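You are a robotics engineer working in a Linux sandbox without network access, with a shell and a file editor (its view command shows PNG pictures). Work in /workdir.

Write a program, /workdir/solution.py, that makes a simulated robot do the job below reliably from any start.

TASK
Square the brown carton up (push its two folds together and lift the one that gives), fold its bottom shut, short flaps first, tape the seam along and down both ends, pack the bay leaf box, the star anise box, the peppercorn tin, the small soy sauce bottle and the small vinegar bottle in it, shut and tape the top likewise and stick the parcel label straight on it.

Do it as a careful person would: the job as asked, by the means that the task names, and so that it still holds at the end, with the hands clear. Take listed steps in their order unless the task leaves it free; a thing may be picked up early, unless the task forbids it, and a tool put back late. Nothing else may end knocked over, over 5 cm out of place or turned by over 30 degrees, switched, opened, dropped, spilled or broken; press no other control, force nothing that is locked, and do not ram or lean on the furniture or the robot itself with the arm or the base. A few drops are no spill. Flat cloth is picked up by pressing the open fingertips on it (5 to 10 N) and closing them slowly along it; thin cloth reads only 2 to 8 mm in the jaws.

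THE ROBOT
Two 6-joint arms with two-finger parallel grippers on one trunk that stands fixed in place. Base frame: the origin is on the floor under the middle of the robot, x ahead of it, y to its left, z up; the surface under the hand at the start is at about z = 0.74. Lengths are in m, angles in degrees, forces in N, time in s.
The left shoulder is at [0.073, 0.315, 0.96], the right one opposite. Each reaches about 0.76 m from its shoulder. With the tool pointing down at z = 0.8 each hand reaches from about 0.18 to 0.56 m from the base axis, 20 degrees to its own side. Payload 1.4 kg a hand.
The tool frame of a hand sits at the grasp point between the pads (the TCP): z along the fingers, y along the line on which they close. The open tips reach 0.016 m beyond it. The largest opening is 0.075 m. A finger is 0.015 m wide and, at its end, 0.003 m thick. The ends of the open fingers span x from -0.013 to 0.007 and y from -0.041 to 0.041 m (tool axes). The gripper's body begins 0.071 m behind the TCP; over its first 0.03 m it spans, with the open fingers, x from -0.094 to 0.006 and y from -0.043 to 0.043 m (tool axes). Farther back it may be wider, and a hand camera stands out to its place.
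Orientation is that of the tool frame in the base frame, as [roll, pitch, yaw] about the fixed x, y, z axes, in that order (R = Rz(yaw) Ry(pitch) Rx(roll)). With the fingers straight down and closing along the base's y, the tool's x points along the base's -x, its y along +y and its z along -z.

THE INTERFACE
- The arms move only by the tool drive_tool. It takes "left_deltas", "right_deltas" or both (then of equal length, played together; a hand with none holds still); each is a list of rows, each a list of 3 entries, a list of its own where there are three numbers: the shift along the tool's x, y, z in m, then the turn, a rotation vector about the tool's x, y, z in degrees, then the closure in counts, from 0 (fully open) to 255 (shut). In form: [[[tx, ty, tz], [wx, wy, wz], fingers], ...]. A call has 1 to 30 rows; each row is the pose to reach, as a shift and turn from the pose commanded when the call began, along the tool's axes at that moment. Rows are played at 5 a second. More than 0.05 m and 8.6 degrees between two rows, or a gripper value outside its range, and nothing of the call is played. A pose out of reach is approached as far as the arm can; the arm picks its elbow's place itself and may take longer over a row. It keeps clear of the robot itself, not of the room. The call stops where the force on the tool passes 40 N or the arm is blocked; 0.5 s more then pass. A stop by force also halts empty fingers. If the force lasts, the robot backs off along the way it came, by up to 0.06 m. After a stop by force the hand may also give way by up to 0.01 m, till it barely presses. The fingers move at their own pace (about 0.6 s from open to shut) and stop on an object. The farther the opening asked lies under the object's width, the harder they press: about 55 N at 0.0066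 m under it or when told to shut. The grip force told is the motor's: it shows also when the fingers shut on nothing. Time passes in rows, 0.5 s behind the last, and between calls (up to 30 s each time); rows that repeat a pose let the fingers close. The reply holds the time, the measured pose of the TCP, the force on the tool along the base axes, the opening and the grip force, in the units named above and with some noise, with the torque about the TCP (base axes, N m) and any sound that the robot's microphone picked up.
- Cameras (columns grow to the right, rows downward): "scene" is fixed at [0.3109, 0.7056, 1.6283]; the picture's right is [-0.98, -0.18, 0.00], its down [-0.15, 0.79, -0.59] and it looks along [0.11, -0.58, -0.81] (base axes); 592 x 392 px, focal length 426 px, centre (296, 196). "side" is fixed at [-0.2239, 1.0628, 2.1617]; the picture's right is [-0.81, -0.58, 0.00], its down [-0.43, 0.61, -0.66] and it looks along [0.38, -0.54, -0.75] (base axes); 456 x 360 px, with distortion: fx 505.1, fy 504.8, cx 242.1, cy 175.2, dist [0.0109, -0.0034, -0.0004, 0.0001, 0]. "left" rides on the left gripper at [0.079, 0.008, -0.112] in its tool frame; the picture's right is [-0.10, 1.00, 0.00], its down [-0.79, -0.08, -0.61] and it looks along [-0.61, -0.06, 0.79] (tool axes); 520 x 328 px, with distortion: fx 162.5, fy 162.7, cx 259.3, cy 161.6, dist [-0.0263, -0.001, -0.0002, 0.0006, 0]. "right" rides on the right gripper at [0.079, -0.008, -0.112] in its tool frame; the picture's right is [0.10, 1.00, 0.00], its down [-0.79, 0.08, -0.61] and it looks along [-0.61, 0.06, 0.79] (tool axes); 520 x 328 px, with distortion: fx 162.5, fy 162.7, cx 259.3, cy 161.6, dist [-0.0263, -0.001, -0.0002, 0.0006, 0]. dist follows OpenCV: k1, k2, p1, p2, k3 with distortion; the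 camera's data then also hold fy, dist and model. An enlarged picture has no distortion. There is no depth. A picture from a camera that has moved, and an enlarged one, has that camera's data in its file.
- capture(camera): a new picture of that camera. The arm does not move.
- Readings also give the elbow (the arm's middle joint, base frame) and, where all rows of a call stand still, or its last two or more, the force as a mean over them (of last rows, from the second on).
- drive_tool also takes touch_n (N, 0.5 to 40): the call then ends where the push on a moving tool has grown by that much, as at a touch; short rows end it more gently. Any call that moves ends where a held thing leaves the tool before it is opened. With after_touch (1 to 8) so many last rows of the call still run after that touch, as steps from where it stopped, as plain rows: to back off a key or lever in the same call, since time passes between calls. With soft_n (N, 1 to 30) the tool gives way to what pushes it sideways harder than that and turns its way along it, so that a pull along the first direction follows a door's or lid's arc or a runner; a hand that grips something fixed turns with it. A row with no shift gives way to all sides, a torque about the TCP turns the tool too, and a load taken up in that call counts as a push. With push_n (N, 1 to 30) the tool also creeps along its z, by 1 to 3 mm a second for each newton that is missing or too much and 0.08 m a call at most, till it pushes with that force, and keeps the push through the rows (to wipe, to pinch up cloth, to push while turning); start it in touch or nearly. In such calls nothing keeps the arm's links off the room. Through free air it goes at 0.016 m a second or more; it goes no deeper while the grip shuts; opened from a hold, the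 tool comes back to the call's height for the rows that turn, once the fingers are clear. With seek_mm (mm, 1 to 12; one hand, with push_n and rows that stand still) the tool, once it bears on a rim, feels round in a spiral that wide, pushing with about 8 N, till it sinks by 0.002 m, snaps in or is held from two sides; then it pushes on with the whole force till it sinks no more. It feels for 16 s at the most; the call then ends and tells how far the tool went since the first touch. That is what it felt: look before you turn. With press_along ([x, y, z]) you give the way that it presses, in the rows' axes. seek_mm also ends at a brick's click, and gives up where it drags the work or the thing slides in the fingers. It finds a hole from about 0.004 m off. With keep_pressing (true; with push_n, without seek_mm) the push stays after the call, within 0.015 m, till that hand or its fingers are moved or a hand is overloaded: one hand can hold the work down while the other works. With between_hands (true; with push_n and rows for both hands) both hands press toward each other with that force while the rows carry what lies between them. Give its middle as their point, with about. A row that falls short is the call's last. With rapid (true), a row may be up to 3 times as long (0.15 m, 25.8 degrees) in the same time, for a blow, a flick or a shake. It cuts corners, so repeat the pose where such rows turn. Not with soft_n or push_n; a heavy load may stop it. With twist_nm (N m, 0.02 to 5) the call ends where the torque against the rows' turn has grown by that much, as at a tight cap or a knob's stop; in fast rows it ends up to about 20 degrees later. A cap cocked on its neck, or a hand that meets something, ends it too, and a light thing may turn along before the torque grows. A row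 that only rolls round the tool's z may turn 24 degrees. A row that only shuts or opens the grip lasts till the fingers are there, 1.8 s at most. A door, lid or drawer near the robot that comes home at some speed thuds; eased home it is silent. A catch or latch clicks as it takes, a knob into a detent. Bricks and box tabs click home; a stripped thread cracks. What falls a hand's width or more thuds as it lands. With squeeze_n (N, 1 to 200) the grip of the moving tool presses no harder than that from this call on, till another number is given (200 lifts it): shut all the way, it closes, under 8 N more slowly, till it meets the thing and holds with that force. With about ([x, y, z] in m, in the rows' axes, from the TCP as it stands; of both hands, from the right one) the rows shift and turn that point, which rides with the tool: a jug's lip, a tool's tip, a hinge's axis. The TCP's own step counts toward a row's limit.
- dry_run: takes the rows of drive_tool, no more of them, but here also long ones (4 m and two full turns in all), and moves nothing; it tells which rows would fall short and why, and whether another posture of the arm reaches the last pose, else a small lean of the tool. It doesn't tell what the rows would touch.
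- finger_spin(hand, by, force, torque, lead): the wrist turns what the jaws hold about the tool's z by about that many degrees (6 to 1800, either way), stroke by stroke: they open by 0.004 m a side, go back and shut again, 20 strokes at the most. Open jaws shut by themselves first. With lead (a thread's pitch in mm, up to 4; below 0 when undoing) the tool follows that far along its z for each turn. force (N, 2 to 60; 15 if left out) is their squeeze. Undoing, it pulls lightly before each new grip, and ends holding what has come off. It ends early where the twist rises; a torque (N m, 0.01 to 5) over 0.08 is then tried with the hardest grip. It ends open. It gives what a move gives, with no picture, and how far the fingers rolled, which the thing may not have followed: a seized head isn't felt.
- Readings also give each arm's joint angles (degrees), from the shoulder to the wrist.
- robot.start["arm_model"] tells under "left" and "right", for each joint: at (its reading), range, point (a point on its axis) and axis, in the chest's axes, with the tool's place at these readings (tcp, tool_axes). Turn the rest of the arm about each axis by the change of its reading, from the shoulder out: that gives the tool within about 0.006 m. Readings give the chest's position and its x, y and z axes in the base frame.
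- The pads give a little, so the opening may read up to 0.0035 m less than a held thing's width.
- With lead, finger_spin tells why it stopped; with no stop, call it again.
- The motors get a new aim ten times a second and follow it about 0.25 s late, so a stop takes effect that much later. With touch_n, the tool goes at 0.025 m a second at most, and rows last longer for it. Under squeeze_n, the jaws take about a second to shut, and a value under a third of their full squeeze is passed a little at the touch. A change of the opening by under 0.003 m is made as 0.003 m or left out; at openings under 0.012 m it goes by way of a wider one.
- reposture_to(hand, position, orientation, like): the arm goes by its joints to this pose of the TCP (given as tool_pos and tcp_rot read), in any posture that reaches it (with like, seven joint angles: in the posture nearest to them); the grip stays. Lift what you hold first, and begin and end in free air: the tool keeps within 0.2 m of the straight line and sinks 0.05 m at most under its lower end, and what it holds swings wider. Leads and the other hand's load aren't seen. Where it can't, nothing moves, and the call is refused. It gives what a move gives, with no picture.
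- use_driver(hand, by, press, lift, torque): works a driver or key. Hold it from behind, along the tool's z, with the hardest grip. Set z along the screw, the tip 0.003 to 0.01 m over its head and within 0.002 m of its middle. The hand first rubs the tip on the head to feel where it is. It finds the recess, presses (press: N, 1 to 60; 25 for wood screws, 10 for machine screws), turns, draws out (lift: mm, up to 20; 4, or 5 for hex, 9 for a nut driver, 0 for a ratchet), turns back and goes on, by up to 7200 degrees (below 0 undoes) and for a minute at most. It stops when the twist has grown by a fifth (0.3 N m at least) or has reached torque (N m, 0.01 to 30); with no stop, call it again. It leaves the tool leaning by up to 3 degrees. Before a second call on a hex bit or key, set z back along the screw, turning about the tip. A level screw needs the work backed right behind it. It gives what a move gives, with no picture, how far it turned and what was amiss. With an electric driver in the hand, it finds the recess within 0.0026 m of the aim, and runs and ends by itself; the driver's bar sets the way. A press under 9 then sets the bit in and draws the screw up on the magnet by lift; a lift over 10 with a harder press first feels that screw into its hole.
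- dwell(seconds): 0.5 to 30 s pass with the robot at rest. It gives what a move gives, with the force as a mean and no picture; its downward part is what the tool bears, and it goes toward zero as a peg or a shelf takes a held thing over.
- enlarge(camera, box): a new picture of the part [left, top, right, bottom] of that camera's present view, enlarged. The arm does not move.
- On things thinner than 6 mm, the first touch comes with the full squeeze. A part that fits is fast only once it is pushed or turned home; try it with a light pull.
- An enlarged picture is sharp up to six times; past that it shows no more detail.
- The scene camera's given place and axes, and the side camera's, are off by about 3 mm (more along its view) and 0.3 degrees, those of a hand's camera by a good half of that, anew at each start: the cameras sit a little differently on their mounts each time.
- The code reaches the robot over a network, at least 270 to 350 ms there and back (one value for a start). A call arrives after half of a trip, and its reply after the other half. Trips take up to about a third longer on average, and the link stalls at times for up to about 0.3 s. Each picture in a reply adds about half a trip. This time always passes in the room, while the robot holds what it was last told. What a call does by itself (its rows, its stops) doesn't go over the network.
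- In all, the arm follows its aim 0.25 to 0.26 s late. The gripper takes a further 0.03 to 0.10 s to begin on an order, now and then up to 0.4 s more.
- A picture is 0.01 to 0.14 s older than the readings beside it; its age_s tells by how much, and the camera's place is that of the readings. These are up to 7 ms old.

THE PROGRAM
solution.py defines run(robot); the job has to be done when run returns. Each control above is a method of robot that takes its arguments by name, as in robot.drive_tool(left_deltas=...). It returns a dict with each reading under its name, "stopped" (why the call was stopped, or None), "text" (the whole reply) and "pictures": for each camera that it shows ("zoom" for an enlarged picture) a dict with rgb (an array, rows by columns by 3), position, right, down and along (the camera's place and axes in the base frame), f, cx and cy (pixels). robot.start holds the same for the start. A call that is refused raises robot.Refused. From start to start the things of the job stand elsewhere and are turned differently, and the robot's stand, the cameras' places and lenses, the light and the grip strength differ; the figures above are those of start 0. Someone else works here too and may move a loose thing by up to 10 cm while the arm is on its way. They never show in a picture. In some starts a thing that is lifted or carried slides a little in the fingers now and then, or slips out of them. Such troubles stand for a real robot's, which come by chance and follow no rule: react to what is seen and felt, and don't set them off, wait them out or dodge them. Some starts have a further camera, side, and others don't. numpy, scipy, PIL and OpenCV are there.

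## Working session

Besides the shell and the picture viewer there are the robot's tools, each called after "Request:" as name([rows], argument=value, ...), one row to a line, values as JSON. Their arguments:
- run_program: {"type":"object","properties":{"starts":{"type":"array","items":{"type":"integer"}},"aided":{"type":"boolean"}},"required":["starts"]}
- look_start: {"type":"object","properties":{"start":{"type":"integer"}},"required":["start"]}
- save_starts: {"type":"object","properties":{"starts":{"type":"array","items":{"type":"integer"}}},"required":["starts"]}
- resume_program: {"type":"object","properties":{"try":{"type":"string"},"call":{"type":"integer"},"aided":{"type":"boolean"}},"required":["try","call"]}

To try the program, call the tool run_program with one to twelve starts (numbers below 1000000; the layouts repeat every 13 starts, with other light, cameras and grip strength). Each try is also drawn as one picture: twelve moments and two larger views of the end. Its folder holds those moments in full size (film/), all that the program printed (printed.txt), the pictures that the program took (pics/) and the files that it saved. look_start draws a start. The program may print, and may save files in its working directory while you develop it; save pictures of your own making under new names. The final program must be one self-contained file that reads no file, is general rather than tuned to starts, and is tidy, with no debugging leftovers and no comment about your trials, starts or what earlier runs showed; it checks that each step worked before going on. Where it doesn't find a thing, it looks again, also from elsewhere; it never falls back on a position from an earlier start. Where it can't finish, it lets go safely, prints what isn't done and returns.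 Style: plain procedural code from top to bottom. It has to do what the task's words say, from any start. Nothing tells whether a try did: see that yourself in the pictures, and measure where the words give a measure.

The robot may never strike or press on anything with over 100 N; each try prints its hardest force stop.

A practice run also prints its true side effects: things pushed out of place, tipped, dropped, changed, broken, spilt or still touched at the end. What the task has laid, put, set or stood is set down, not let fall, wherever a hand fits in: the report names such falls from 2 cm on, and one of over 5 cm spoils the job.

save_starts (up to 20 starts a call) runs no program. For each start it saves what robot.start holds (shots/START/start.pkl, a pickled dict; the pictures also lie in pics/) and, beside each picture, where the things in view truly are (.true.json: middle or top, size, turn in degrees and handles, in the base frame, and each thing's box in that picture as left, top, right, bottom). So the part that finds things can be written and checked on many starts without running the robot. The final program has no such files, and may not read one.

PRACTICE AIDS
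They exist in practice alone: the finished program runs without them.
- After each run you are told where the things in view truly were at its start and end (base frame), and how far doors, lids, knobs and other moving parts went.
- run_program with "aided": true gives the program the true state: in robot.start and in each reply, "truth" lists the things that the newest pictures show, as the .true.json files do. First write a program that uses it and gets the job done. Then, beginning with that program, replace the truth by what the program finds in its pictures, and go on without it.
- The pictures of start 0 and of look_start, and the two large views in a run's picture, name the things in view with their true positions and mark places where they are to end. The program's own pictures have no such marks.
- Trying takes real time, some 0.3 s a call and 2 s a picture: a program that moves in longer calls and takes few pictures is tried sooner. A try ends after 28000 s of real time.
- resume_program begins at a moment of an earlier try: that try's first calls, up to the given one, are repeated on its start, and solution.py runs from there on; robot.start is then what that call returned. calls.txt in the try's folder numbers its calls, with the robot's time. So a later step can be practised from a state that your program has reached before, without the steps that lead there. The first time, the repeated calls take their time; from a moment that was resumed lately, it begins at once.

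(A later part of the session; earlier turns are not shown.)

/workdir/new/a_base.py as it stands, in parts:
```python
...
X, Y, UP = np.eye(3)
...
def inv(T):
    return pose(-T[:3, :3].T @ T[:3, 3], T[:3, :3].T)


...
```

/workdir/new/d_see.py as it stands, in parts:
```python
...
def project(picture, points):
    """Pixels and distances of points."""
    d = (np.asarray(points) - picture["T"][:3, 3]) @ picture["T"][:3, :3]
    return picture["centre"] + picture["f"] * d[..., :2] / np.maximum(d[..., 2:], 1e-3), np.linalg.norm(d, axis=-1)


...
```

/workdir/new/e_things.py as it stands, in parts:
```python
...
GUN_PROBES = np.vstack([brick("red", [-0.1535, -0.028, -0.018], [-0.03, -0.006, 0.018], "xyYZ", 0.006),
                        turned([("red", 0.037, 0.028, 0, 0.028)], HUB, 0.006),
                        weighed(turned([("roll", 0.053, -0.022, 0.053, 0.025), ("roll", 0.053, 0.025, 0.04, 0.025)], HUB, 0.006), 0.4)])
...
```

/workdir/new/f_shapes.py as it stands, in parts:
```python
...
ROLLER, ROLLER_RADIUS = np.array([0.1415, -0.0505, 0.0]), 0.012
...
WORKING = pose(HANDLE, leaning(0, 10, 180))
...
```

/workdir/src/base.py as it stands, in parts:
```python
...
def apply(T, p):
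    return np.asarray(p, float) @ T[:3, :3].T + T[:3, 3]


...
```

```bash
cd /workdir; cat new/d_see.py; sed -n 1,140p new/e_things.py
```

```text
# ---------------------------------------------------------------- pictures

LENS = np.array([0.079, 0.0, -0.112])


def about(point, six):
    return pose(point) @ nudge(six) @ pose(-point)


def camera_pose(picture):
    """Where the camera truly was: its given pose, put right by what is known of the arm or the stand."""
    camera, given = picture["camera"], picture["given"]
    if camera not in HANDS:
        return S["stands"][camera] @ given
    return truly(camera, picture["read"]) @ ARM[camera]["mount"] @ inv(picture["read"]) @ given


def robot_balls():
    balls = []
    for hand in HANDS:
        T = here(hand)
        q, _, links = postures(ARM[hand], T[None])
        points = forward(ARM[hand], q[0])[1]
        balls += [carried(T, hand_balls(width(hand))), np.column_stack([links[0], LINK_RADII]), beads(points[0], points[1], 0.06), beads(points[1], points[2], 0.045)]
    return np.vstack(balls)


def develop(camera, given, read, balls):
    """A picture without distortion, with its camera's true pose and, for each pixel, how far one sees before the robot is in the way."""
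    rgb, f, cx, cy = np.ascontiguousarray(given["rgb"]), given["f"], given["cx"], given["cy"]
    valid = np.ones(rgb.shape[:2], np.uint8)
    if given.get("dist") is not None:
        lens = np.array([[f, 0, cx], [0, given["fy"], cy], [0, 0, 1]])
        cx, cy, size = cx + 20, cy + 10, (rgb.shape[1] + 40, rgb.shape[0] + 20)
        maps = cv2.initUndistortRectifyMap(lens, np.array(given["dist"], float), None, np.array([[f, 0, cx], [0, f, cy], [0, 0, 1]]), size, cv2.CV_32FC1)
        rgb, valid = cv2.remap(rgb, *maps, cv2.INTER_CUBIC, borderMode=cv2.BORDER_REPLICATE), cv2.remap(valid, *maps, cv2.INTER_NEAREST)
    axes = Rot.from_matrix(np.column_stack([given["right"], given["down"], given["along"]])).as_matrix()
    picture = dict(camera=camera, rgb=rgb, f=f, centre=np.array([cx, cy]), given=pose(given["position"], axes), read=read)
    picture["T"] = camera_pose(picture)
    h, w = valid.shape
    ways = rays(picture, np.stack(np.meshgrid(np.arange(0, w, 3) + 1, np.arange(0, h, 3) + 1), -1)).astype(np.float32)
    sight = np.full(ways.shape[:2], 9.0, np.float32)
    for ball in balls:
        to = (ball[:3] - picture["T"][:3, 3]).astype(np.float32)
        if to @ to > (ball[3] + 0.03) ** 2:
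            along = ways @ to
            hit = (along > 0) & (to @ to - along ** 2 < (ball[3] + 0.004) ** 2)
            sight[hit] = np.minimum(sight[hit], along[hit])
    sight = cv2.erode(sight, np.ones((3, 3), np.uint8)).repeat(3, 0).repeat(3, 1)[:h, :w]
    picture["sight"] = sight * cv2.erode(valid, np.ones((5, 5), np.uint8), borderValue=0)
    return picture


def look(camera, middle=None, radius=0.2):
    """A new picture; a fixed camera is enlarged on a place if one is given."""
    if middle is None or camera in HANDS:
        reply = S["robot"].capture(camera=camera)
        given = reply["pictures"][camera]
    else:
        whole = S["whole"][camera]
        uv, distance = project(whole, middle)
        size = np.array(whole["size"], float)
        half = size / 2 * min(2 * whole["f"] * radius / distance / size[1], 0.99)
        uv = np.clip(uv - whole["shift"], half, size - half)
        reply = S["robot"].enlarge(camera=camera, box=[round(v) for v in np.r_[uv - half, uv + half]])
        given = reply["pictures"]["zoom"]
    picture = develop(camera, given, read_pose(camera) if camera in HANDS else None, robot_balls())
    after_look(reply, picture)  #dbg
    return picture


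def project(picture, points):
    """Pixels and distances of points."""
    d = (np.asarray(points) - picture["T"][:3, 3]) @ picture["T"][:3, :3]
    return picture["centre"] + picture["f"] * d[..., :2] / np.maximum(d[..., 2:], 1e-3), np.linalg.norm(d, axis=-1)


def rays(picture, uv):
    xy = (np.asarray(uv) - picture["centre"]) / picture["f"]
    return unit(np.concatenate([xy, np.ones_like(xy[..., :1])], -1)) @ picture["T"][:3, :3].T


def on_level(picture, uv, z):
    way, eye = rays(picture, uv), picture["T"][:3, 3]
    return eye + way * (z - eye[2]) / np.minimum(way[..., 2:], -1e-3)


def sample(image, uv, how=cv2.INTER_LINEAR):
    """An image's values at pixels; zero outside it."""
    flat = np.clip(uv.reshape(-1, 2), -9, 9999).astype(np.float32)
    padded = np.concatenate([flat, np.zeros((-len(flat) % 256 or 256, 2), np.float32)]).reshape(-1, 256, 2)
    return cv2.remap(image, padded, None, how).reshape((-1,) + image.shape[2:])[:len(flat)].reshape(uv.shape[:-1] + image.shape[2:])


def in_sight(picture, points):
    uv, distance = project(picture, points)
    return sample(picture["sight"], uv, cv2.INTER_NEAREST) > distance + 0.01


# ---------------------------------------------------------------- measuring the arms

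SURVEY = [(14, 20, 89, 62, 118, 101), (-23, 34, 94, 73, 54, 70), (-21, 22, 112, 14, 24, 41), (-23, 49, 73, 75, 22, 6),
          (42, -28, 91, 67, 107, -12), (33, 5, 131, 11, 145, -26), (38, 8, 135, 15, 153, -77), (28, 13, 101, 56, 86, -89)]
VIEWS = [aim([0, 0, -1], X)] + [aim([a, b, -0.3], -UP) for a, b in ((1, 0), (0, 1), (0, -1), (-1, 0))]
ARM_DOUBT = [0.008] * 3 + [0.05] * 3 + [0.005] * 3 + [0.007, 0.02, 0.007] + [0.0025] * 3 + [0.004] * 3
STAND_DOUBT = [0.0035] * 3 + [0.005] * 3


def landmarks(picture):
    """Directions (in the camera's axes) and descriptions of the marks in a picture, found in views that are square to the room."""
    sift = cv2.SIFT_create(contrastThreshold=0.012, edgeThreshold=12)
    grey, free = cv2.cvtColor(picture["rgb"], cv2.COLOR_RGB2GRAY), (picture["sight"] > 5).astype(np.uint8)
    f = 260 if picture["camera"] in HANDS else 330
    n = int(1.1 * f)
    grid = np.stack([*np.meshgrid(np.arange(-n, n) / f, np.arange(-n, n) / f), np.ones((2 * n, 2 * n))], -1)
    ways, looks = [], []
    for view in VIEWS:
        uv = project(picture, picture["T"][:3, 3] + grid @ view.T)[0]
        mask = cv2.erode(sample(free, uv, cv2.INTER_NEAREST), np.ones((9, 9), np.uint8))
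        if mask.mean() < 0.03:
            continue
        image = sample(grey, uv, cv2.INTER_CUBIC)
        found = sorted(sift.detect(image, mask), key=lambda mark: -mark.response)[:500]
        marks = [cv2.KeyPoint(*at, size, 0, 0, octave) for at, size, octave in {(m.pt, m.size, m.octave) for m in found if m.size > 2.2}]
        if marks:
            marks, described = sift.compute(image, marks)
            at = (np.array([mark.pt for mark in marks]) - n) / f
            ways.append(unit(np.column_stack([at, np.ones(len(at))])) @ view.T @ picture["T"][:3, :3])
            looks.append(np.sqrt(described / described.sum(1, keepdims=True)))
    return np.vstack(ways), np.vstack(looks)


def skew(a, b, base):
    """By what angle two lines of sight, from the two ends of a base, miss each other."""
    na, nb = np.cross(base, a), np.cross(base, b)
    return (na * b).sum(-1) / np.sqrt((na ** 2).sum(-1) + (nb ** 2).sum(-1) + 1e-12)


def same_marks(pictures):
    """Rows of (one picture, another, the direction of a mark in the one, its direction in the other)."""
    marks, rows = [landmarks(picture) for picture in pictures], []
    for i, j in itertools.combinations(range(len(pictures)), 2):
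        (a, looks_a), (b, looks_b), A, B = marks[i], marks[j], pictures[i]["T"], pictures[j]["T"]
        base = B[:3, 3] - A[:3, 3]
        if np.linalg.norm(base) > 0.04:
            alike = looks_a @ looks_b.T
            k = alike.argmax(1)
            second = np.where(b[k] @ b.T > 0.9997, 0, alike).max(1)
            good = (alike.argmax(0)[k] == np.arange(len(a))) & (1 - alike.max(1) < 0.56 * (1 - second))
            good &= np.abs(skew(a @ A[:3, :3].T, b[k] @ B[:3, :3].T, base)) < 0.11
            if good.sum() >= 5:
                rows += [(i, j, *a[n], *b[k[n]]) for n in np.flatnonzero(good)]
    return np.array(rows).reshape(-1, 8)


def set_flaws(flaws):
    for hand, own in zip(HANDS, flaws[:36].reshape(2, 3, 6)):
        ARM[hand].update(off=np.degrees(own[0]), seat=about(READ[hand]["point"][0], own[1]), mount=about(LENS, own[2]))
    for (camera, whole), own in zip(S["whole"].items(), flaws[36:].reshape(-1, 6)):
        S["stands"][camera] = about(whole["given"][:3, 3], own)


def tip_height(T):
    return apply(T, [[-0.013, 0, 0.016], [0.007, 0, 0.016]])[:, 2].min()


def solve_flaws(pictures, rows, touches=()):
    """Finds the joints' offsets and the seats of arms and cameras under which all the pictures agree; returns how many marks bear them out.

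    Touches are (hand, pose as read, height of what the fingertips rested on)."""
    first, second = rows[:, :2].astype(int).T
    doubt = np.array(ARM_DOUBT * 2 + STAND_DOUBT * len(S["whole"]))

    def misses(flaws):
        set_flaws(flaws)
        T = np.array([camera_pose(picture) for picture in pictures])
        A, B = T[first], T[second]
        return np.r_[skew(np.einsum("nij,nj->ni", A[:, :3, :3], rows[:, 2:5]), np.einsum("nij,nj->ni", B[:, :3, :3], rows[:, 5:]), B[:, :3, 3] - A[:, :3, 3]),
                     [tip_height(truly(hand, read)) - height for hand, read, height in touches]]

    flaws, pair = np.zeros(len(doubt)), first * len(pictures) + second
    for scale in (0.06, 0.04, 0.02, 0.012, 0.008, 0.005, 0.004, 0.004, 0.004):
        miss = misses(flaws)
        slopes = np.column_stack([(misses(flaws + step) - miss) / 1e-5 for step in 1e-5 * np.eye(len(flaws))])
        weight = 1 / (1 + (miss[:len(rows)] / scale) ** 2) ** 2
        weight = np.r_[weight / scale ** 2 / (1 + np.bincount(pair, weight)[pair] / 15), [0.001 ** -2] * len(touches)]
        flaws = flaws - np.linalg.solve(slopes.T @ (slopes * weight[:, None]) + np.diag(doubt ** -2), slopes.T @ (weight * miss) + flaws / doubt ** 2)
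    good = np.abs(misses(flaws)) < 0.006
    for picture in pictures:
        picture["T"] = camera_pose(picture)
    log("flaws", len(rows), good.sum(), np.degrees(flaws[:6]).round(1), np.degrees(flaws[18:24]).round(1), (misses(flaws)[len(rows):] * 1000).round(1))  #dbg
    return good.sum()


def open_cameras():
    S.update(stands={}, whole={})
    for camera, given in S["robot"].start["pictures"].items():
        if camera not in HANDS:
            S["stands"][camera] = pose()
            whole = develop(camera, given, None, robot_balls())
            S["whole"][camera] = dict(whole, size=given["rgb"].shape[1::-1], shift=whole["centre"] - [given["cx"], given["cy"]])


def measure_arms():
    """Looks round with both hands, high over the table, and learns where the arms truly are; returns the pictures and their marks."""
    high = [block(pose(), [0.2, -1, 0.6], [1.2, 1, 0.85]), block(pose(), [0.58, -0.35, 0.6], [1.2, 0.45, 1.06])]
    for hand in ("right", "left"):
        travel(hand, rest_pose(hand), high)
    pictures = list(S["whole"].values())
    for shift in (0, 7):
        for q in SURVEY:
            ends = {hand: forward(ARM[hand], np.add(q, [shift, -shift, 0, 0, 0, shift]))[0] for hand in HANDS}
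            play({hand: way_to(hand, ends[hand], high + [block(pose(), [-0.3, 0, 0.6], [1, -SIDE[hand], 1.6])]) for hand in HANDS})
            pictures += [look(hand) for hand in HANDS]
        rows = same_marks(pictures)
        if solve_flaws(pictures, rows) > 500:
            return pictures, rows
    raise Trouble("the pictures do not show where the arms are")


# ---------------------------------------------------------------- finding the coloured things

def patch(colour, middle, u, v, step=0.005):
    """Probes (place, normal, area, colour) on a rectangle with half sides u and v; it faces along u x v."""
    a, b = (np.linspace(-1, 1, 2 * max(2, round(2 * np.linalg.norm(w) / step)) + 1)[1::2] for w in (u, v))
    places = (middle + a[:, None, None] * u + b[:, None] * v).reshape(-1, 3)
    normal = np.cross(u, v)
    return np.column_stack([places, np.tile([*unit(normal), 4 * np.linalg.norm(normal) / len(places), COLOURS.index(colour)], (len(places), 1))])


def brick(colour, low, high, faces="xXyYZ", step=0.005):
    middle, half = (np.array(high) + low) / 2, np.diag(np.subtract(high, low)) / 2
    parts = []
    for face in faces:
        k, sign = "xyz".index(face.lower()), 1 if face.isupper() else -1
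        parts.append(patch(colour, middle + sign * half[k], sign * half[(k + 1) % 3], half[(k + 2) % 3], step))
    return np.vstack(parts)


def frame_of(colour, low, high, wide, z=0.0):
    """Probes on a flat band round a rectangle."""
    (x0, y0), (x1, y1) = low, high
    sides = [(x0 - wide, y0, x0, y1), (x1, y0, x1 + wide, y1), (x0, y0 - wide, x1, y0), (x0, y1, x1, y1 + wide)]
    return np.vstack([brick(colour, [a, b, z - 0.001], [c, d, z], "Z", 0.008) for a, b, c, d in sides])


def turned(profile, middle=NONE, step=0.004):
    """Probes on a turned shape; its profile is a list of (colour, radius, height, next radius, next height), going up and in."""
    rows = []
    for colour, r0, z0, r1, z1 in profile:
        length = math.hypot(r1 - r0, z1 - z0)
        rings = max(1, round(length / step))
        for s in (np.arange(rings) + 0.5) / rings:
            r, z = r0 + s * (r1 - r0), z0 + s * (z1 - z0)
            n = max(5, round(2 * math.pi * r / step))
            for a in (np.arange(n) + s * rings) * 360 / n:
                out = np.array([cos(a), sin(a), 0])
                rows.append([*(middle + r * out + z * UP), *((out * (z1 - z0) + UP * (r0 - r1)) / length), 2 * math.pi * r / n * length / rings, COLOURS.index(colour)])
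    return np.array(rows)


def spice_box(colour, size):
    x, y, z = np.array(size) / 2
    return np.vstack([brick(colour, [-x, -y, -z], [x, y, z], "xXyYz"), brick(colour, [-x, y / 2, 0], [x, y, z], "Z"), brick("bright", [-x, -y, 0], [x, y / 2, z], "Z")])


def weighed(probes, factor):
    return probes * [1, 1, 1, 1, 1, 1, factor, 1]


def bottle(cap, contents):
    body = [("white", 0.022, 0.005, 0.022, 0.039), (cap, 0.022, 0.039, 0.022, 0.046), (contents, 0.022, 0.047, 0.02, 0.058), (contents, 0.02, 0.058, 0.0135, 0.066)]
    return np.vstack([turned(body, -0.0405 * UP), weighed(turned([(cap, 0.0125, 0.067, 0.0125, 0.081), (cap, 0.0125, 0.081, 0, 0.081)], -0.0405 * UP, 0.003), 4)])


COLOURS = ["bright", "white", "green", "blue", "red", "orange", "roll", "purple", "dark", "wood", "table", "other", "dull"]
GOODS = {
    "bay leaf box": dict(size=np.array([0.048, 0.085, 0.032]), round=False, probes=spice_box("green", [0.048, 0.085, 0.032])),
    "star anise box": dict(size=np.array([0.045, 0.065, 0.04]), round=False, probes=spice_box("orange", [0.045, 0.065, 0.04])),
    "peppercorn tin": dict(size=np.array([0.05, 0.05, 0.056]), round=True, probes=turned(
        [("white", 0.024, 0.004, 0.024, 0.036), ("dark", 0.024, 0.038, 0.024, 0.043), ("white", 0.025, 0.045, 0.025, 0.056), ("white", 0.025, 0.056, 0, 0.056),
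         ("other", 0.035, 0.064, 0.029, 0.056)], -0.028 * UP)),
    "small soy sauce bottle": dict(size=np.array([0.044, 0.044, 0.081]), round=True, probes=bottle("green", "dark")),
    "small vinegar bottle": dict(size=np.array([0.044, 0.044, 0.081]), round=True, probes=bottle("blue", "wood"))}
HUB = np.array([0.039, 0.01, 0.0])
GUN_PROBES = np.vstack([brick("red", [-0.1535, -0.028, -0.018], [-0.03, -0.006, 0.018], "xyYZ", 0.006),
                        turned([("red", 0.037, 0.028, 0, 0.028)], HUB, 0.006),
                        weighed(turned([("roll", 0.053, -0.022, 0.053, 0.025), ("roll", 0.053, 0.025, 0.04, 0.025)], HUB, 0.006), 0.4)])
LABEL_PROBES = brick("bright", [-0.038, -0.057, -0.001], [0.038, 0.057, 0], "Z")
HALF_LABEL_PROBES = np.vstack([LABEL_PROBES, weighed(frame_of("dull", [-0.038, -0.057], [0.038, 0.057], 0.012), 2)])
HALF_LABEL_PROBES = HALF_LABEL_PROBES[HALF_LABEL_PROBES[:, 1] > 0]
FEEDER_PROBES = np.vstack([brick("dark", [-0.058, -0.026, -0.075], [0.058, 0.082, 0], "xXY", 0.012), brick("dark", [-0.058, 0.059, -0.01], [0.058, 0.082, 0], "Z"),
                           brick("dark", [-0.058, -0.026, -0.01], [-0.04, 0.059, 0], "Z"), brick("dark", [0.04, -0.026, -0.01], [0.058, 0.059, 0], "Z")])
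TRAY_PROBES = np.vstack([frame_of("purple", [-0.08, -0.14], [0.08, 0.14], 0.013), frame_of("wood", [-0.1, -0.16], [0.1, 0.16], 0.008)])
BOARD = pose(NONE, aim([-sin(60), 0, cos(60)], UP))
BOARD_PROBES = np.vstack([frame_of("white", [-0.2, 0.012], [0.2, 0.293], 0.012), frame_of("other", [-0.212, 0], [0.212, 0.305], 0.02),
                          weighed(brick("white", [-0.2, 0, -0.001], [0.2, 0.3, 0], "Z", 0.02), 0.3)])
TABLE_GRID = np.stack([*np.meshgrid(np.arange(0.3, 0.75, 0.01), np.arange(-0.6, 0.65, 0.01))], -1).reshape(-1, 2)


def ramp(value, none, full):
    return np.clip((value - none) / (full - none), 0, 1)


def colours(picture):
    """For each of the colours a map of how much of it there is; the table's wood is the standard for hue and brightness."""
    if "colours" not in picture:
        logs = np.log(cv2.GaussianBlur(picture["rgb"].astype(np.float32), (0, 0), 0.7) + 8)
        hues = np.dstack([logs[..., 0] - logs[..., 1], logs[..., 2] - logs[..., 1], logs.mean(2)])
        spots = np.column_stack([TABLE_GRID, np.full(len(TABLE_GRID), TABLE)])
        wood = sample(hues, project(picture, spots[in_sight(picture, spots)])[0])
        wood = wood[(np.abs(wood[:, 0] - 0.28) < 0.17) & (np.abs(wood[:, 1] + 0.39) < 0.17)]
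        known = S.setdefault("wood", {})
        if len(wood) > 150:
            known[picture["camera"]] = np.r_[np.median(wood[:, :2], 0), np.percentile(wood[:, 2], 60)]
        a, b, light = (hues - known.get(picture["camera"], [0.27, -0.39, 4.8])).astype(np.float32).transpose(2, 0, 1)
        grey = ramp(np.hypot(a + 0.18, b - 0.29), 0.25, 0.14)
        maps = dict(
            bright=ramp(light, -0.1, 0.2) * ramp(b - a, 0.12, 0.25), white=grey * ramp(light, -0.85, -0.5),
            green=ramp(a, -0.25, -0.38) * ramp(b + a, 0.05, -0.1), blue=ramp(b, 0.42, 0.55) * ramp(a, -0.15, -0.28),
            red=ramp(a, 0.03, 0.15) * ramp(a + b, 0.25, 0.45) * ramp(b - a, 0.4, 0.2), orange=ramp(a, 0.08, 0.2) * ramp(b, 0.25, 0.1),
            roll=ramp(a - b, 0.08, 0.25), purple=ramp(b, 0.38, 0.52) * ramp(a, -0.2, -0.08),
            dark=ramp(light, -0.1, -0.35) * ramp(b, 0, 0.12) * ramp(b, 0.58, 0.45), wood=ramp(np.hypot(a, b), 0.26, 0.14))
        maps["table"] = maps["wood"] * ramp(light, -0.65, -0.4)
        maps["other"] = 1 - maps["white"] * ramp(light, -0.3, 0)
        maps["dull"] = 1 - maps["bright"]
        picture["colours"] = np.vstack([(255 * maps[name]).astype(np.uint8) for name in COLOURS])
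    return picture["colours"]


def hue_at(picture, uv, colour):
    """From -1 (not this colour) to 1, at some pixels."""
    return sample(colours(picture), uv + np.multiply.outer(colour, [0, len(picture["rgb"])])) / np.float32(127.5) - 1


def fineness(picture, place):
    """How much a picture counts for something at this place, by the size of its pixels and the doubt about its camera."""
    distance = project(picture, place)[1]
    return 1 / (2 * (distance / picture["f"]) ** 2 + (0.002 + 0.003 * distance) ** 2)


def best_views(pictures, places, count):
    """The few pictures that show some places best, each with its share of the say."""
    weights = np.array([(in_sight(picture, places).mean() + 0.01) * fineness(picture, places.mean(0)) for picture in pictures])
    best = np.argsort(-weights)[:count]
    return [(pictures[k], weights[k] / weights[best].sum()) for k in best]


def colour_match(picture, probes, T):
    """How well a picture agrees with a thing's probes at each of many poses, from -1 to 1; the more is hidden, the nearer to 0."""
    turn = T[:, :3, :3].transpose(0, 2, 1)
    places = T[:, None, :3, 3] + probes[:, :3] @ turn
    uv, distance = project(picture, places)
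    facing = ((probes[:, 3:6] @ turn) * (picture["T"][:3, 3] - places)).sum(-1) / distance
    weight = probes[:, 6] * np.maximum(facing - 0.1, 0)
    seen = sample(picture["sight"], uv, cv2.INTER_NEAREST) > distance + 0.01
    return (weight * seen * hue_at(picture, uv, probes[:, 7])).sum(1) / ((weight * (0.5 + 0.5 * seen)).sum(1) + 0.03 * probes[:, 6].sum())


def best_of(score, guess, spread, rounds=7, n=150):
```

```bash
cd /workdir; grep -v "^ *roll" runs/103_start56/log.txt | cut -c1-170 | awk '/CHECK 3/{f=1} f' | grep -v "^bend\|^flap" | head -120 | grep -n -i "gun\|CHECK\|said\|parking"; grep parking runs/103*/log.txt; ls runs/103_start56; cat tmp/nl.py
```

```text
1:CHECK 3 stand the carton on its top flaps t=395.1 cpu=57 06:02 295MB
17:CHECK 4 fold its bottom flaps t=583.1 cpu=71 06:08 295MB
18:seen gun [0.288 -0.594 0.769] 22 0.75 miss [-1 -4] 2 [0.62 0.48 0.44 0.44]
19:gun grip [-1 -1 -1] [-0.8 0. 0.2] 0.0218
22:gun at start [-1 -132 -6] true [1 -127 -6] box [-4 -2]
23:gun at corner [0 -92 62] true [0 -92 64] box [-3 -1]
24:gun at half [0 -2 62] true [2 -3 64] box [-3 -1]
25:gun at edge [-4 122 38] true [1 126 38] box [-3 -2]
28:CHECK 5 tape its bottom t=766.8 cpu=79 06:13 295MB
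43:CHECK 6 turn it over t=908.7 cpu=95 06:16 295MB
86:CHECK 7 pack the goods t=1203.3 cpu=107 06:21 295MB
102:CHECK 8 fold its top flaps t=1394.9 cpu=118 06:27 295MB
103:seen gun [0.288 -0.594 0.769] 23 0.72 miss [-3 -4] 2 [0.59 0.46 0.44 0.42]
104:gun grip [0 -4 9] [-1.2 4.1 0.3] 0.0218
107:gun at start [1 -134 -12] true [19 -130 -16] box [-3 -1]
108:gun at corner [5 -101 67] true [24 -99 66] box [-3 -1]
109:gun at half [1 -1 67] true [21 -5 66] box [-3 -1]
110:gun at edge [0 128 36] true [23 125 36] box [-3 -1]
115:seen gun [0.298 -0.591 0.769] 23 0.76 miss [-1 -3] 2 [0.58 0.45 0.4 0.4 ]
116:gun grip [-2 -3 8] [-0.9 4.1 0.5] 0.0218
119:gun at start [2 -136 -8] true [22 -128 -5] box [-2 -3]
120:gun at corner [1 -99 61] true [21 -96 66] box [-2 -3]
runs/103_start52/log.txt:parking [0.322 -0.596] 20 score 1.0 aside 0.52
runs/103_start54/log.txt:parking [0.372 -0.566] 30 score 0.99 aside 0.53
runs/103_start55/log.txt:parking [0.28 -0.442] 30 score 1.0 aside 0.53
runs/103_start56/log.txt:parking [0.28 -0.596] 20 score 1.0 aside 0.53
runs/103_start57/log.txt:parking [0.286 -0.63 ] 10 score 1.0 aside 0.52
runs/103_start58/log.txt:parking [0.276 -0.63 ] 10 score 1.0 aside 0.52
runs/103_start60/log.txt:parking [0.556 -0.368] 60 score 0.95 aside 0.43
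runs/103_start62/log.txt:parking [0.278 -0.57 ] 10 score 1.0 aside 0.51
runs/103_start63/log.txt:parking [0.33 -0.506] 30 score 1.0 aside 0.53
runs/103_start64/log.txt:parking [0.332 -0.582] 20 score 0.99 aside 0.52
calls.txt
ck0.pkl
ck1.pkl
ck2.pkl
ck3.pkl
ck4.pkl
ck5.pkl
ck6.pkl
ck7.pkl
ck8.pkl
film
film.png
gun02.pkl
gun03.pkl
gun04.pkl
gun05.pkl
gun06.pkl
gun07.pkl
gun08.pkl
gun09.pkl
gun11.pkl
gun12.pkl
gun13.pkl
gun14.pkl
log.txt
m0.jpg
m1.jpg
m2.jpg
m3.jpg
pics
printed.txt
rec01.pkl
rec10.pkl
rec15.pkl
solution.py
import glob,pickle,json,sys,time,os
for f in sorted(glob.glob('/workdir/new/[a-y]_*.py')): exec(compile(open(f).read(),f,'exec'))
np.set_printoptions(precision=3,suppress=True,linewidth=220)
log=print; D={}
st=pickle.load(open('/workdir/shots/0/start.pkl','rb')); load_arms(st)
def layout(n):
    D={}
    for f in glob.glob(f'/workdir/shots/{n}/pics/*.true.json'):
        for t in json.load(open(f))['things']: D[t['name']]=t
    if 'brown carton' not in D:
        t=D['brown carton inside']; D['brown carton']=dict(centre=list(np.round(np.array(t['top'])+rot(UP,t['yaw']+90)@[0.044,0,-0.076],3)),yaw=t['yaw'])
    return D
def rawpic(path):
    c=json.load(open(path.replace('.png','.json'))); c={k:(np.array(v) if isinstance(v,list) else v) for k,v in c.items()}
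    c['rgb']=cv2.imread(path)[...,::-1].copy(); return c
LAY=pickle.load(open('/workdir/tmp/L.pkl','rb'))
def lay_things(n):
    D=LAY[n]; t=D['brown carton']; C=placed(*t['centre'][:2],TABLE,t['yaw']+90); TH={'carton':C}
    g=D.get('red tape gun'); TH['gun']=placed(*g['centre'][:2],GUN_LYING,g['yaw']) if g else C@placed(0,-0.345,0.029,0)
    l=D['parcel label']; TH['label']=placed(*l['centre'][:2],0.815,l['yaw'])
    TH['board']=pickle.load(open('/workdir/tmp/boards.pkl','rb'))[n]
    for k,gd in GOODS.items():
        if k in D: TH[k]=placed(*D[k]['centre'][:2],0.744+gd['size'][2]/2,D[k]['yaw'])
    return TH
def lay_blocks(TH,but=()):
    bl=[block(pose(),[0.2,-1,0.6],[1.2,1,TABLE]),block(TH['label'],[-0.06,-0.03,-0.075],[0.06,0.087,0.0]),block(TH['label'],[-0.038,-0.057,-0.002],[0.038,0,0.0]),block(TH['board'],[-0.16,-0.21,-0.05],[0.16,0.21,0.003])]
    bl[-1]=block(TH['board'],[-0.212,0,-0.1],[0.212,0.305,0.003])
    if 'gun' not in but: bl+=gun_blocks(TH['gun'])
    return bl+[block(TH[k],-g['size']/2,g['size']/2) for k,g in GOODS.items() if k in TH and k not in but]
def mm(v): return np.round(np.asarray(v)*1000).astype(int)
def resume(run,n):
    state,arm,read,d=pickle.load(open(glob.glob(f'/workdir/runs/{run}*/ck{n}.pkl')[0],'rb')); S.update(state); ARM.update(arm); READ.update(read)
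def why(hand,T,blocks,balls=(),opening=0.0,load=None):
    q,r,links=postures(ARM[hand],T[None]); own=hand_balls(opening)
    if load is not None: own=np.vstack([own,load])
    P=np.vstack([apply(T,own[:,:3]),links[0]]); R=np.r_[own[:,3],LINK_RADII]; out=[]
    for i,b in enumerate(list(blocks)+TRUNK):
        g=gaps(P,[b])-R; out.append((g.min(),f'block{i}',g.argmin()))
    for i,b in enumerate(balls):
        g=np.linalg.norm(P-b[:3],axis=1)-R-b[3]; out.append((g.min(),f'ball{i}',g.argmin()))
    return f"q={q[0].round()} room={r[0]:.0f} "+' '.join(f"{n}:{g*1000:.0f}@{('link%d'%(k-len(own))) if k>=len(own) else mm(own[k,:3])}" for g,n,k in sorted(out)[:3])
def offpics(run, ns):
    """pictures of a run rebuilt from pics/ (call resume first); hands without a picture in the set count as absent"""
    d=glob.glob(f'/workdir/runs/{run}*')[0]; raws=[]; reads={}
    for n in ns:
        for f in glob.glob(f'{d}/pics/{n:03d}_*.png'):
            c=rawpic(f); cam=f.split('_')[-1][:-4]
            if cam=='zoom': cam=min(S['whole'],key=lambda k:np.linalg.norm(S['whole'][k]['given'][:3,3]-c['position']))
            if cam in HANDS:
                s=SIDE[cam]; M=pose([0.079,0.008*s,-0.112],Rot.from_matrix(np.column_stack([[-0.10*s,1,0],[-0.79,-0.08*s,-0.61],[-0.61,-0.06*s,0.79]])).as_matrix())
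                reads[cam]=pose(c['position'],Rot.from_matrix(np.column_stack([c['right'],c['down'],c['along']])).as_matrix())@inv(M)
            raws.append((cam,c,n))
    balls=[np.zeros((0,4))]
    for hand,R in reads.items():
        T=truly(hand,R); q,_,links=postures(ARM[hand],T[None]); points=forward(ARM[hand],q[0])[1]
        balls+=[carried(T,hand_balls(0.06)),np.column_stack([links[0],LINK_RADII]),beads(points[0],points[1],0.06),beads(points[1],points[2],0.045)]
    return [dict(develop(cam,c,reads.get(cam),np.vstack(balls)),n=n) for cam,c,n in raws]
def search_seen(*a): pass
def true_miss(*a): return ''
def parts(picture, probes, T):
    places=apply(T,probes[:,:3]); uv,dist=project(picture,places); facing=((probes[:,3:6]@T[:3,:3].T)*(picture['T'][:3,3]-places)).sum(-1)/dist
    w=probes[:,6]*np.maximum(facing-0.1,0); seen=sample(picture['sight'],uv,cv2.INTER_NEAREST)>dist+0.01; h=hue_at(picture,uv,probes[:,7]); out=[]
    for c in np.unique(probes[:,7]):
        k=probes[:,7]==c; out.append(f"{COLOURS[int(c)]} w={w[k].sum()/w.sum():.2f} seen={(w*seen)[k].sum()/(w[k].sum()+1e-9):.2f} hue={(w*seen*h)[k].sum()/((w*seen)[k].sum()+1e-9):.2f}")
    return ' | '.join(out)
```

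```bash
cd /workdir/tmp; cat > t16.py <<'E'
exec(open('nl.py').read())
ims=[]
for f in sys.argv[1:]:
    d=pickle.load(open(f'/workdir/runs/{f}.pkl','rb'))
    row=[]
    for p in d['pictures']:
        if p['camera'] in ('side',): continue
        im=p['rgb'][...,::-1].copy(); G=d['right']@inv(WORKING)
        for P in (GUN_PROBES[::9,:3], np.array([ROLLER+z*UP for z in np.linspace(-0.025,0.025,9)])):
            for uv in project(p,apply(G,P))[0]: cv2.circle(im,tuple(int(v) for v in np.clip(uv,-99,9999)),1,(0,255,0),-1)
        row.append(cv2.resize(im,(560,348)))
    ims.append(np.hstack(row))
cv2.imwrite('mont.jpg',np.vstack(ims),[1,88])
E
python3 t16.py 103_start56/gun02 103_start56/gun06 103_start54/gun08 2>&1 | tail -3; ls ../runs/103_start54
```

```text
    d=pickle.load(open(f'/workdir/runs/{f}.pkl','rb'))
                  ~~~~^^^^^^^^^^^^^^^^^^^^^^^^^^^^^^^
FileNotFoundError: [Errno 2] No such file or directory: '/workdir/runs/103_start54/gun08.pkl'
calls.txt
ck0.pkl
ck1.pkl
ck2.pkl
ck3.pkl
ck4.pkl
ck5.pkl
ck6.pkl
ck7.pkl
ck8.pkl
film
film.png
gun11.pkl
gun12.pkl
gun13.pkl
gun14.pkl
gun16.pkl
gun17.pkl
gun18.pkl
log.txt
m0.jpg
m1.jpg
m2.jpg
pics
printed.txt
rec01.pkl
rec02.pkl
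rec03.pkl
rec04.pkl
rec05.pkl
rec06.pkl
rec07.pkl
rec08.pkl
rec09.pkl
rec10.pkl
rec15.pkl
rec19.pkl
rec20.pkl
rec21.pkl
solution.py
```

```bash
cd /workdir/tmp; python3 t16.py 103_start56/gun02 103_start56/gun06 103_start54/gun16 103_start54/gun17 2>&1 | tail -3
```

```text
(no output)
```

View /workdir/tmp/mont.jpg

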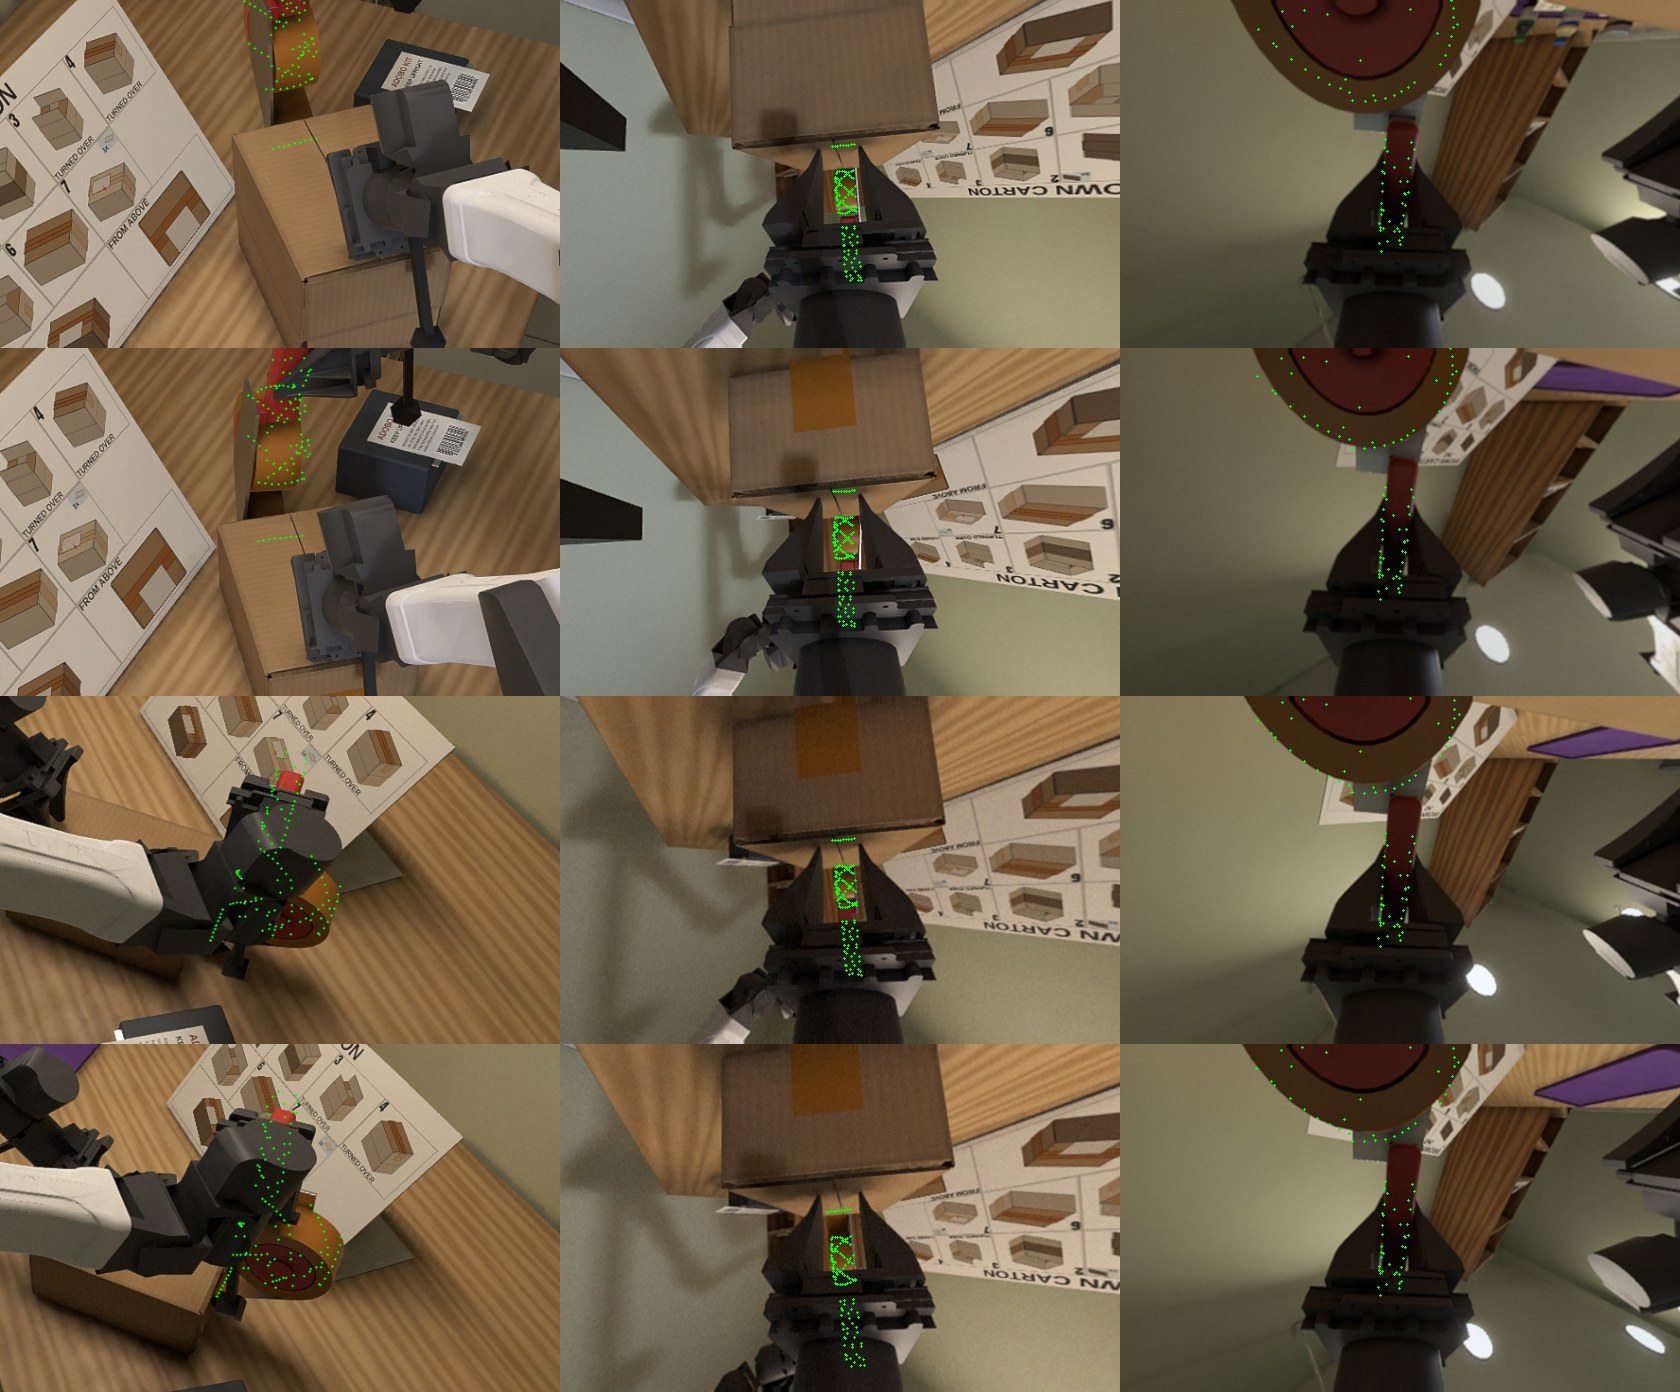

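```bash
cd /workdir; cat tmp/mont.py; awk '$0 ~ /139[4-9]\.|14[01][0-9]\./' runs/103_start56/calls.txt | cut -c1-200 | head -30; ls runs/103_start56/pics | wc -l
```

```text
#!/usr/bin/env python3
"""mont.py rundir n n n ... [-w width] -> tmp/mont.jpg"""
import sys,glob,cv2,numpy as np
a=sys.argv[1:]; W=520
if '-w' in a: i=a.index('-w'); W=int(a[i+1]); a=a[:i]+a[i+2:]
ims=[]
for x in a:
    if not x.isdigit() or '_' in x: run=glob.glob(f'/workdir/runs/{x}*')[0]; continue
    for f in glob.glob(f'{run}/pics/{int(x):03d}_*.png'):
        im=cv2.resize(cv2.imread(f),(W,W*2//3),interpolation=cv2.INTER_AREA); cv2.putText(im,run[-2:]+' '+f.split('/')[-1][:-4],(4,16),cv2.FONT_HERSHEY_SIMPLEX,0.55,(0,255,255),2); ims.append(im)
n=3 if len(ims)>4 else 2
ims+=[np.zeros_like(ims[0])]*(-len(ims)%n)
cv2.imwrite('/workdir/tmp/mont.jpg',np.vstack([np.hstack(ims[i:i+n]) for i in range(0,len(ims),n)]),[1,88])
700 1394.9 s dwell
701 1401.9 s drive_tool
702 1402.9 s drive_tool
703 1403.2 s enlarge
704 1403.8 s enlarge
705 1404.2 s capture
706 1406.5 s drive_tool
707 1407.5 s drive_tool
708 1408.5 s drive_tool
709 1409.9 s drive_tool
710 1411.5 s drive_tool
711 1413.5 s drive_tool
712 1417.8 s drive_tool
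713 1418.1 s enlarge
714 1418.6 s enlarge
715 1419.1 s capture
490
```

```bash
cd /workdir; n=$(awk '$1<=705 && ($4=="enlarge"||$4=="capture")' runs/103_start56/calls.txt | wc -l); echo $n; ls runs/103_start56/pics | grep png | sed -n "$((n+1)),$((n+9))p"; grep -n "" runs/103_start56/log.txt | awk -F: '$2 ~ /CHECK 8/{print $1}'; awk '/CHECK 7/{f=1} /gun at start/{if(f)exit} f' runs/103_start56/log.txt | cut -c1-200
```

```text
174
750_zoom.png
754_zoom.png
755_zoom.png
756_right.png
764_zoom.png
765_zoom.png
766_left.png
775_zoom.png
780_zoom.png
203
CHECK 7 pack the goods t=1203.3 cpu=107 06:21 295MB
place [0.44 -0.16] -5 score 0.56
place [0.465 -0.147] 5 score 0.4
place [0.44 -0.16] 35 score 0.66
carton [343 105] moved [1 1] 0 0.24/0.56/517 miss [1 4] 0
pinch ('left', 0.0028, array([0, -1, -3])) ('right', 0.0028, array([-2, -1, -4]))
placed [440 -160 792] -5 c=[439 -159 748] y=174 t=90 lw=90 B:l90,r90 T:l-2,r2,f0,b-0
push left 48 [-2 -5 -4] [0 2 -6]
push left 150 [1 7 -5] [0 -3 -6]
carton [442 -160] moved [2 0] 0 0.25/1.00/373 miss [2 1] -0
pinch ('left', 0.0026, array([0, -1, 1]))
push right 48 [-5 -3 -2] [-1 3 0]
push right 100 [6 6 5] [2 4 -1]
roll far 45.0 [8 6 0] [-2. 2. -4.]
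roll far 80.0 [6 4 -1] [-0. 2. -1.]
roll far 46 [6 5 0] [-1. 1. 1.]
carton [452 -154] moved [10 6] 2 0.23/0.54/438 miss [2 3] -0
pinch ('left', 0.0026, array([1, -1, 1]))
roll near 80.0 [-1 0 -1] [-0. -0. 0.]
roll near 46 [3 1 0] [-0. -0. 1.]
folded c=[446 -160 748] y=215 t=90 rw=90 B:f90,b90 T:l87,r96,f45,b44
CHECK 8 fold its top flaps t=1394.9 cpu=118 06:27 295MB
seen gun [0.288 -0.594 0.769] 23 0.72 miss [-3 -4] 2 [0.59 0.46 0.44 0.42]
gun grip [0 -4 9] [-1.2 4.1 0.3] 0.0218
carton [448 -157] moved [8 3] 0 0.21/0.43/327 miss [1 3] -0
roof [0 0 5] c=[446 -160 748] y=215 t=90 rw=90 B:f90,b90 T:r96,f90,b90
roll [-146 -5] 86 0 at [1 -144 -7] trim [-1 -1 1]
roll [-134 -5] 86 0 at [1 -134 -12] trim [-2 -1 6]
```

```bash
cd /workdir; ls runs/103_start56/pics | grep "right.png" | tr '\n' ' '; awk '$2>583 && $2<600' runs/103_start56/calls.txt | tr '\n' ';'; tmp/mont.py 103_start56 754 755 756 -w 700
```

```text
000_right.png 007_right.png 011_right.png 015_right.png 018_right.png 022_right.png 025_right.png 029_right.png 033_right.png 045_right.png 051_right.png 074_right.png 099_right.png 139_right.png 149_right.png 169_right.png 177_right.png 218_right.png 247_right.png 268_right.png 295_right.png 313_right.png 324_right.png 348_right.png 375_right.png 379_right.png 387_right.png 413_right.png 421_right.png 432_right.png 440_right.png 662_right.png 709_right.png 737_right.png 756_right.png 783_right.png 802_right.png 812_right.png 835_right.png 862_right.png 866_right.png 879_right.png 884_right.png 912_right.png 930_right.png 940_right.png 964_right.png 990_right.png 994_right.png 228 583.1 s dwell;229 590.1 s drive_tool;230 591.2 s drive_tool;231 591.5 s enlarge;232 592.0 s enlarge;233 592.5 s capture;234 594.7 s drive_tool;235 595.7 s drive_tool;236 597.1 s drive_tool;237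 598.8 s drive_tool;
```

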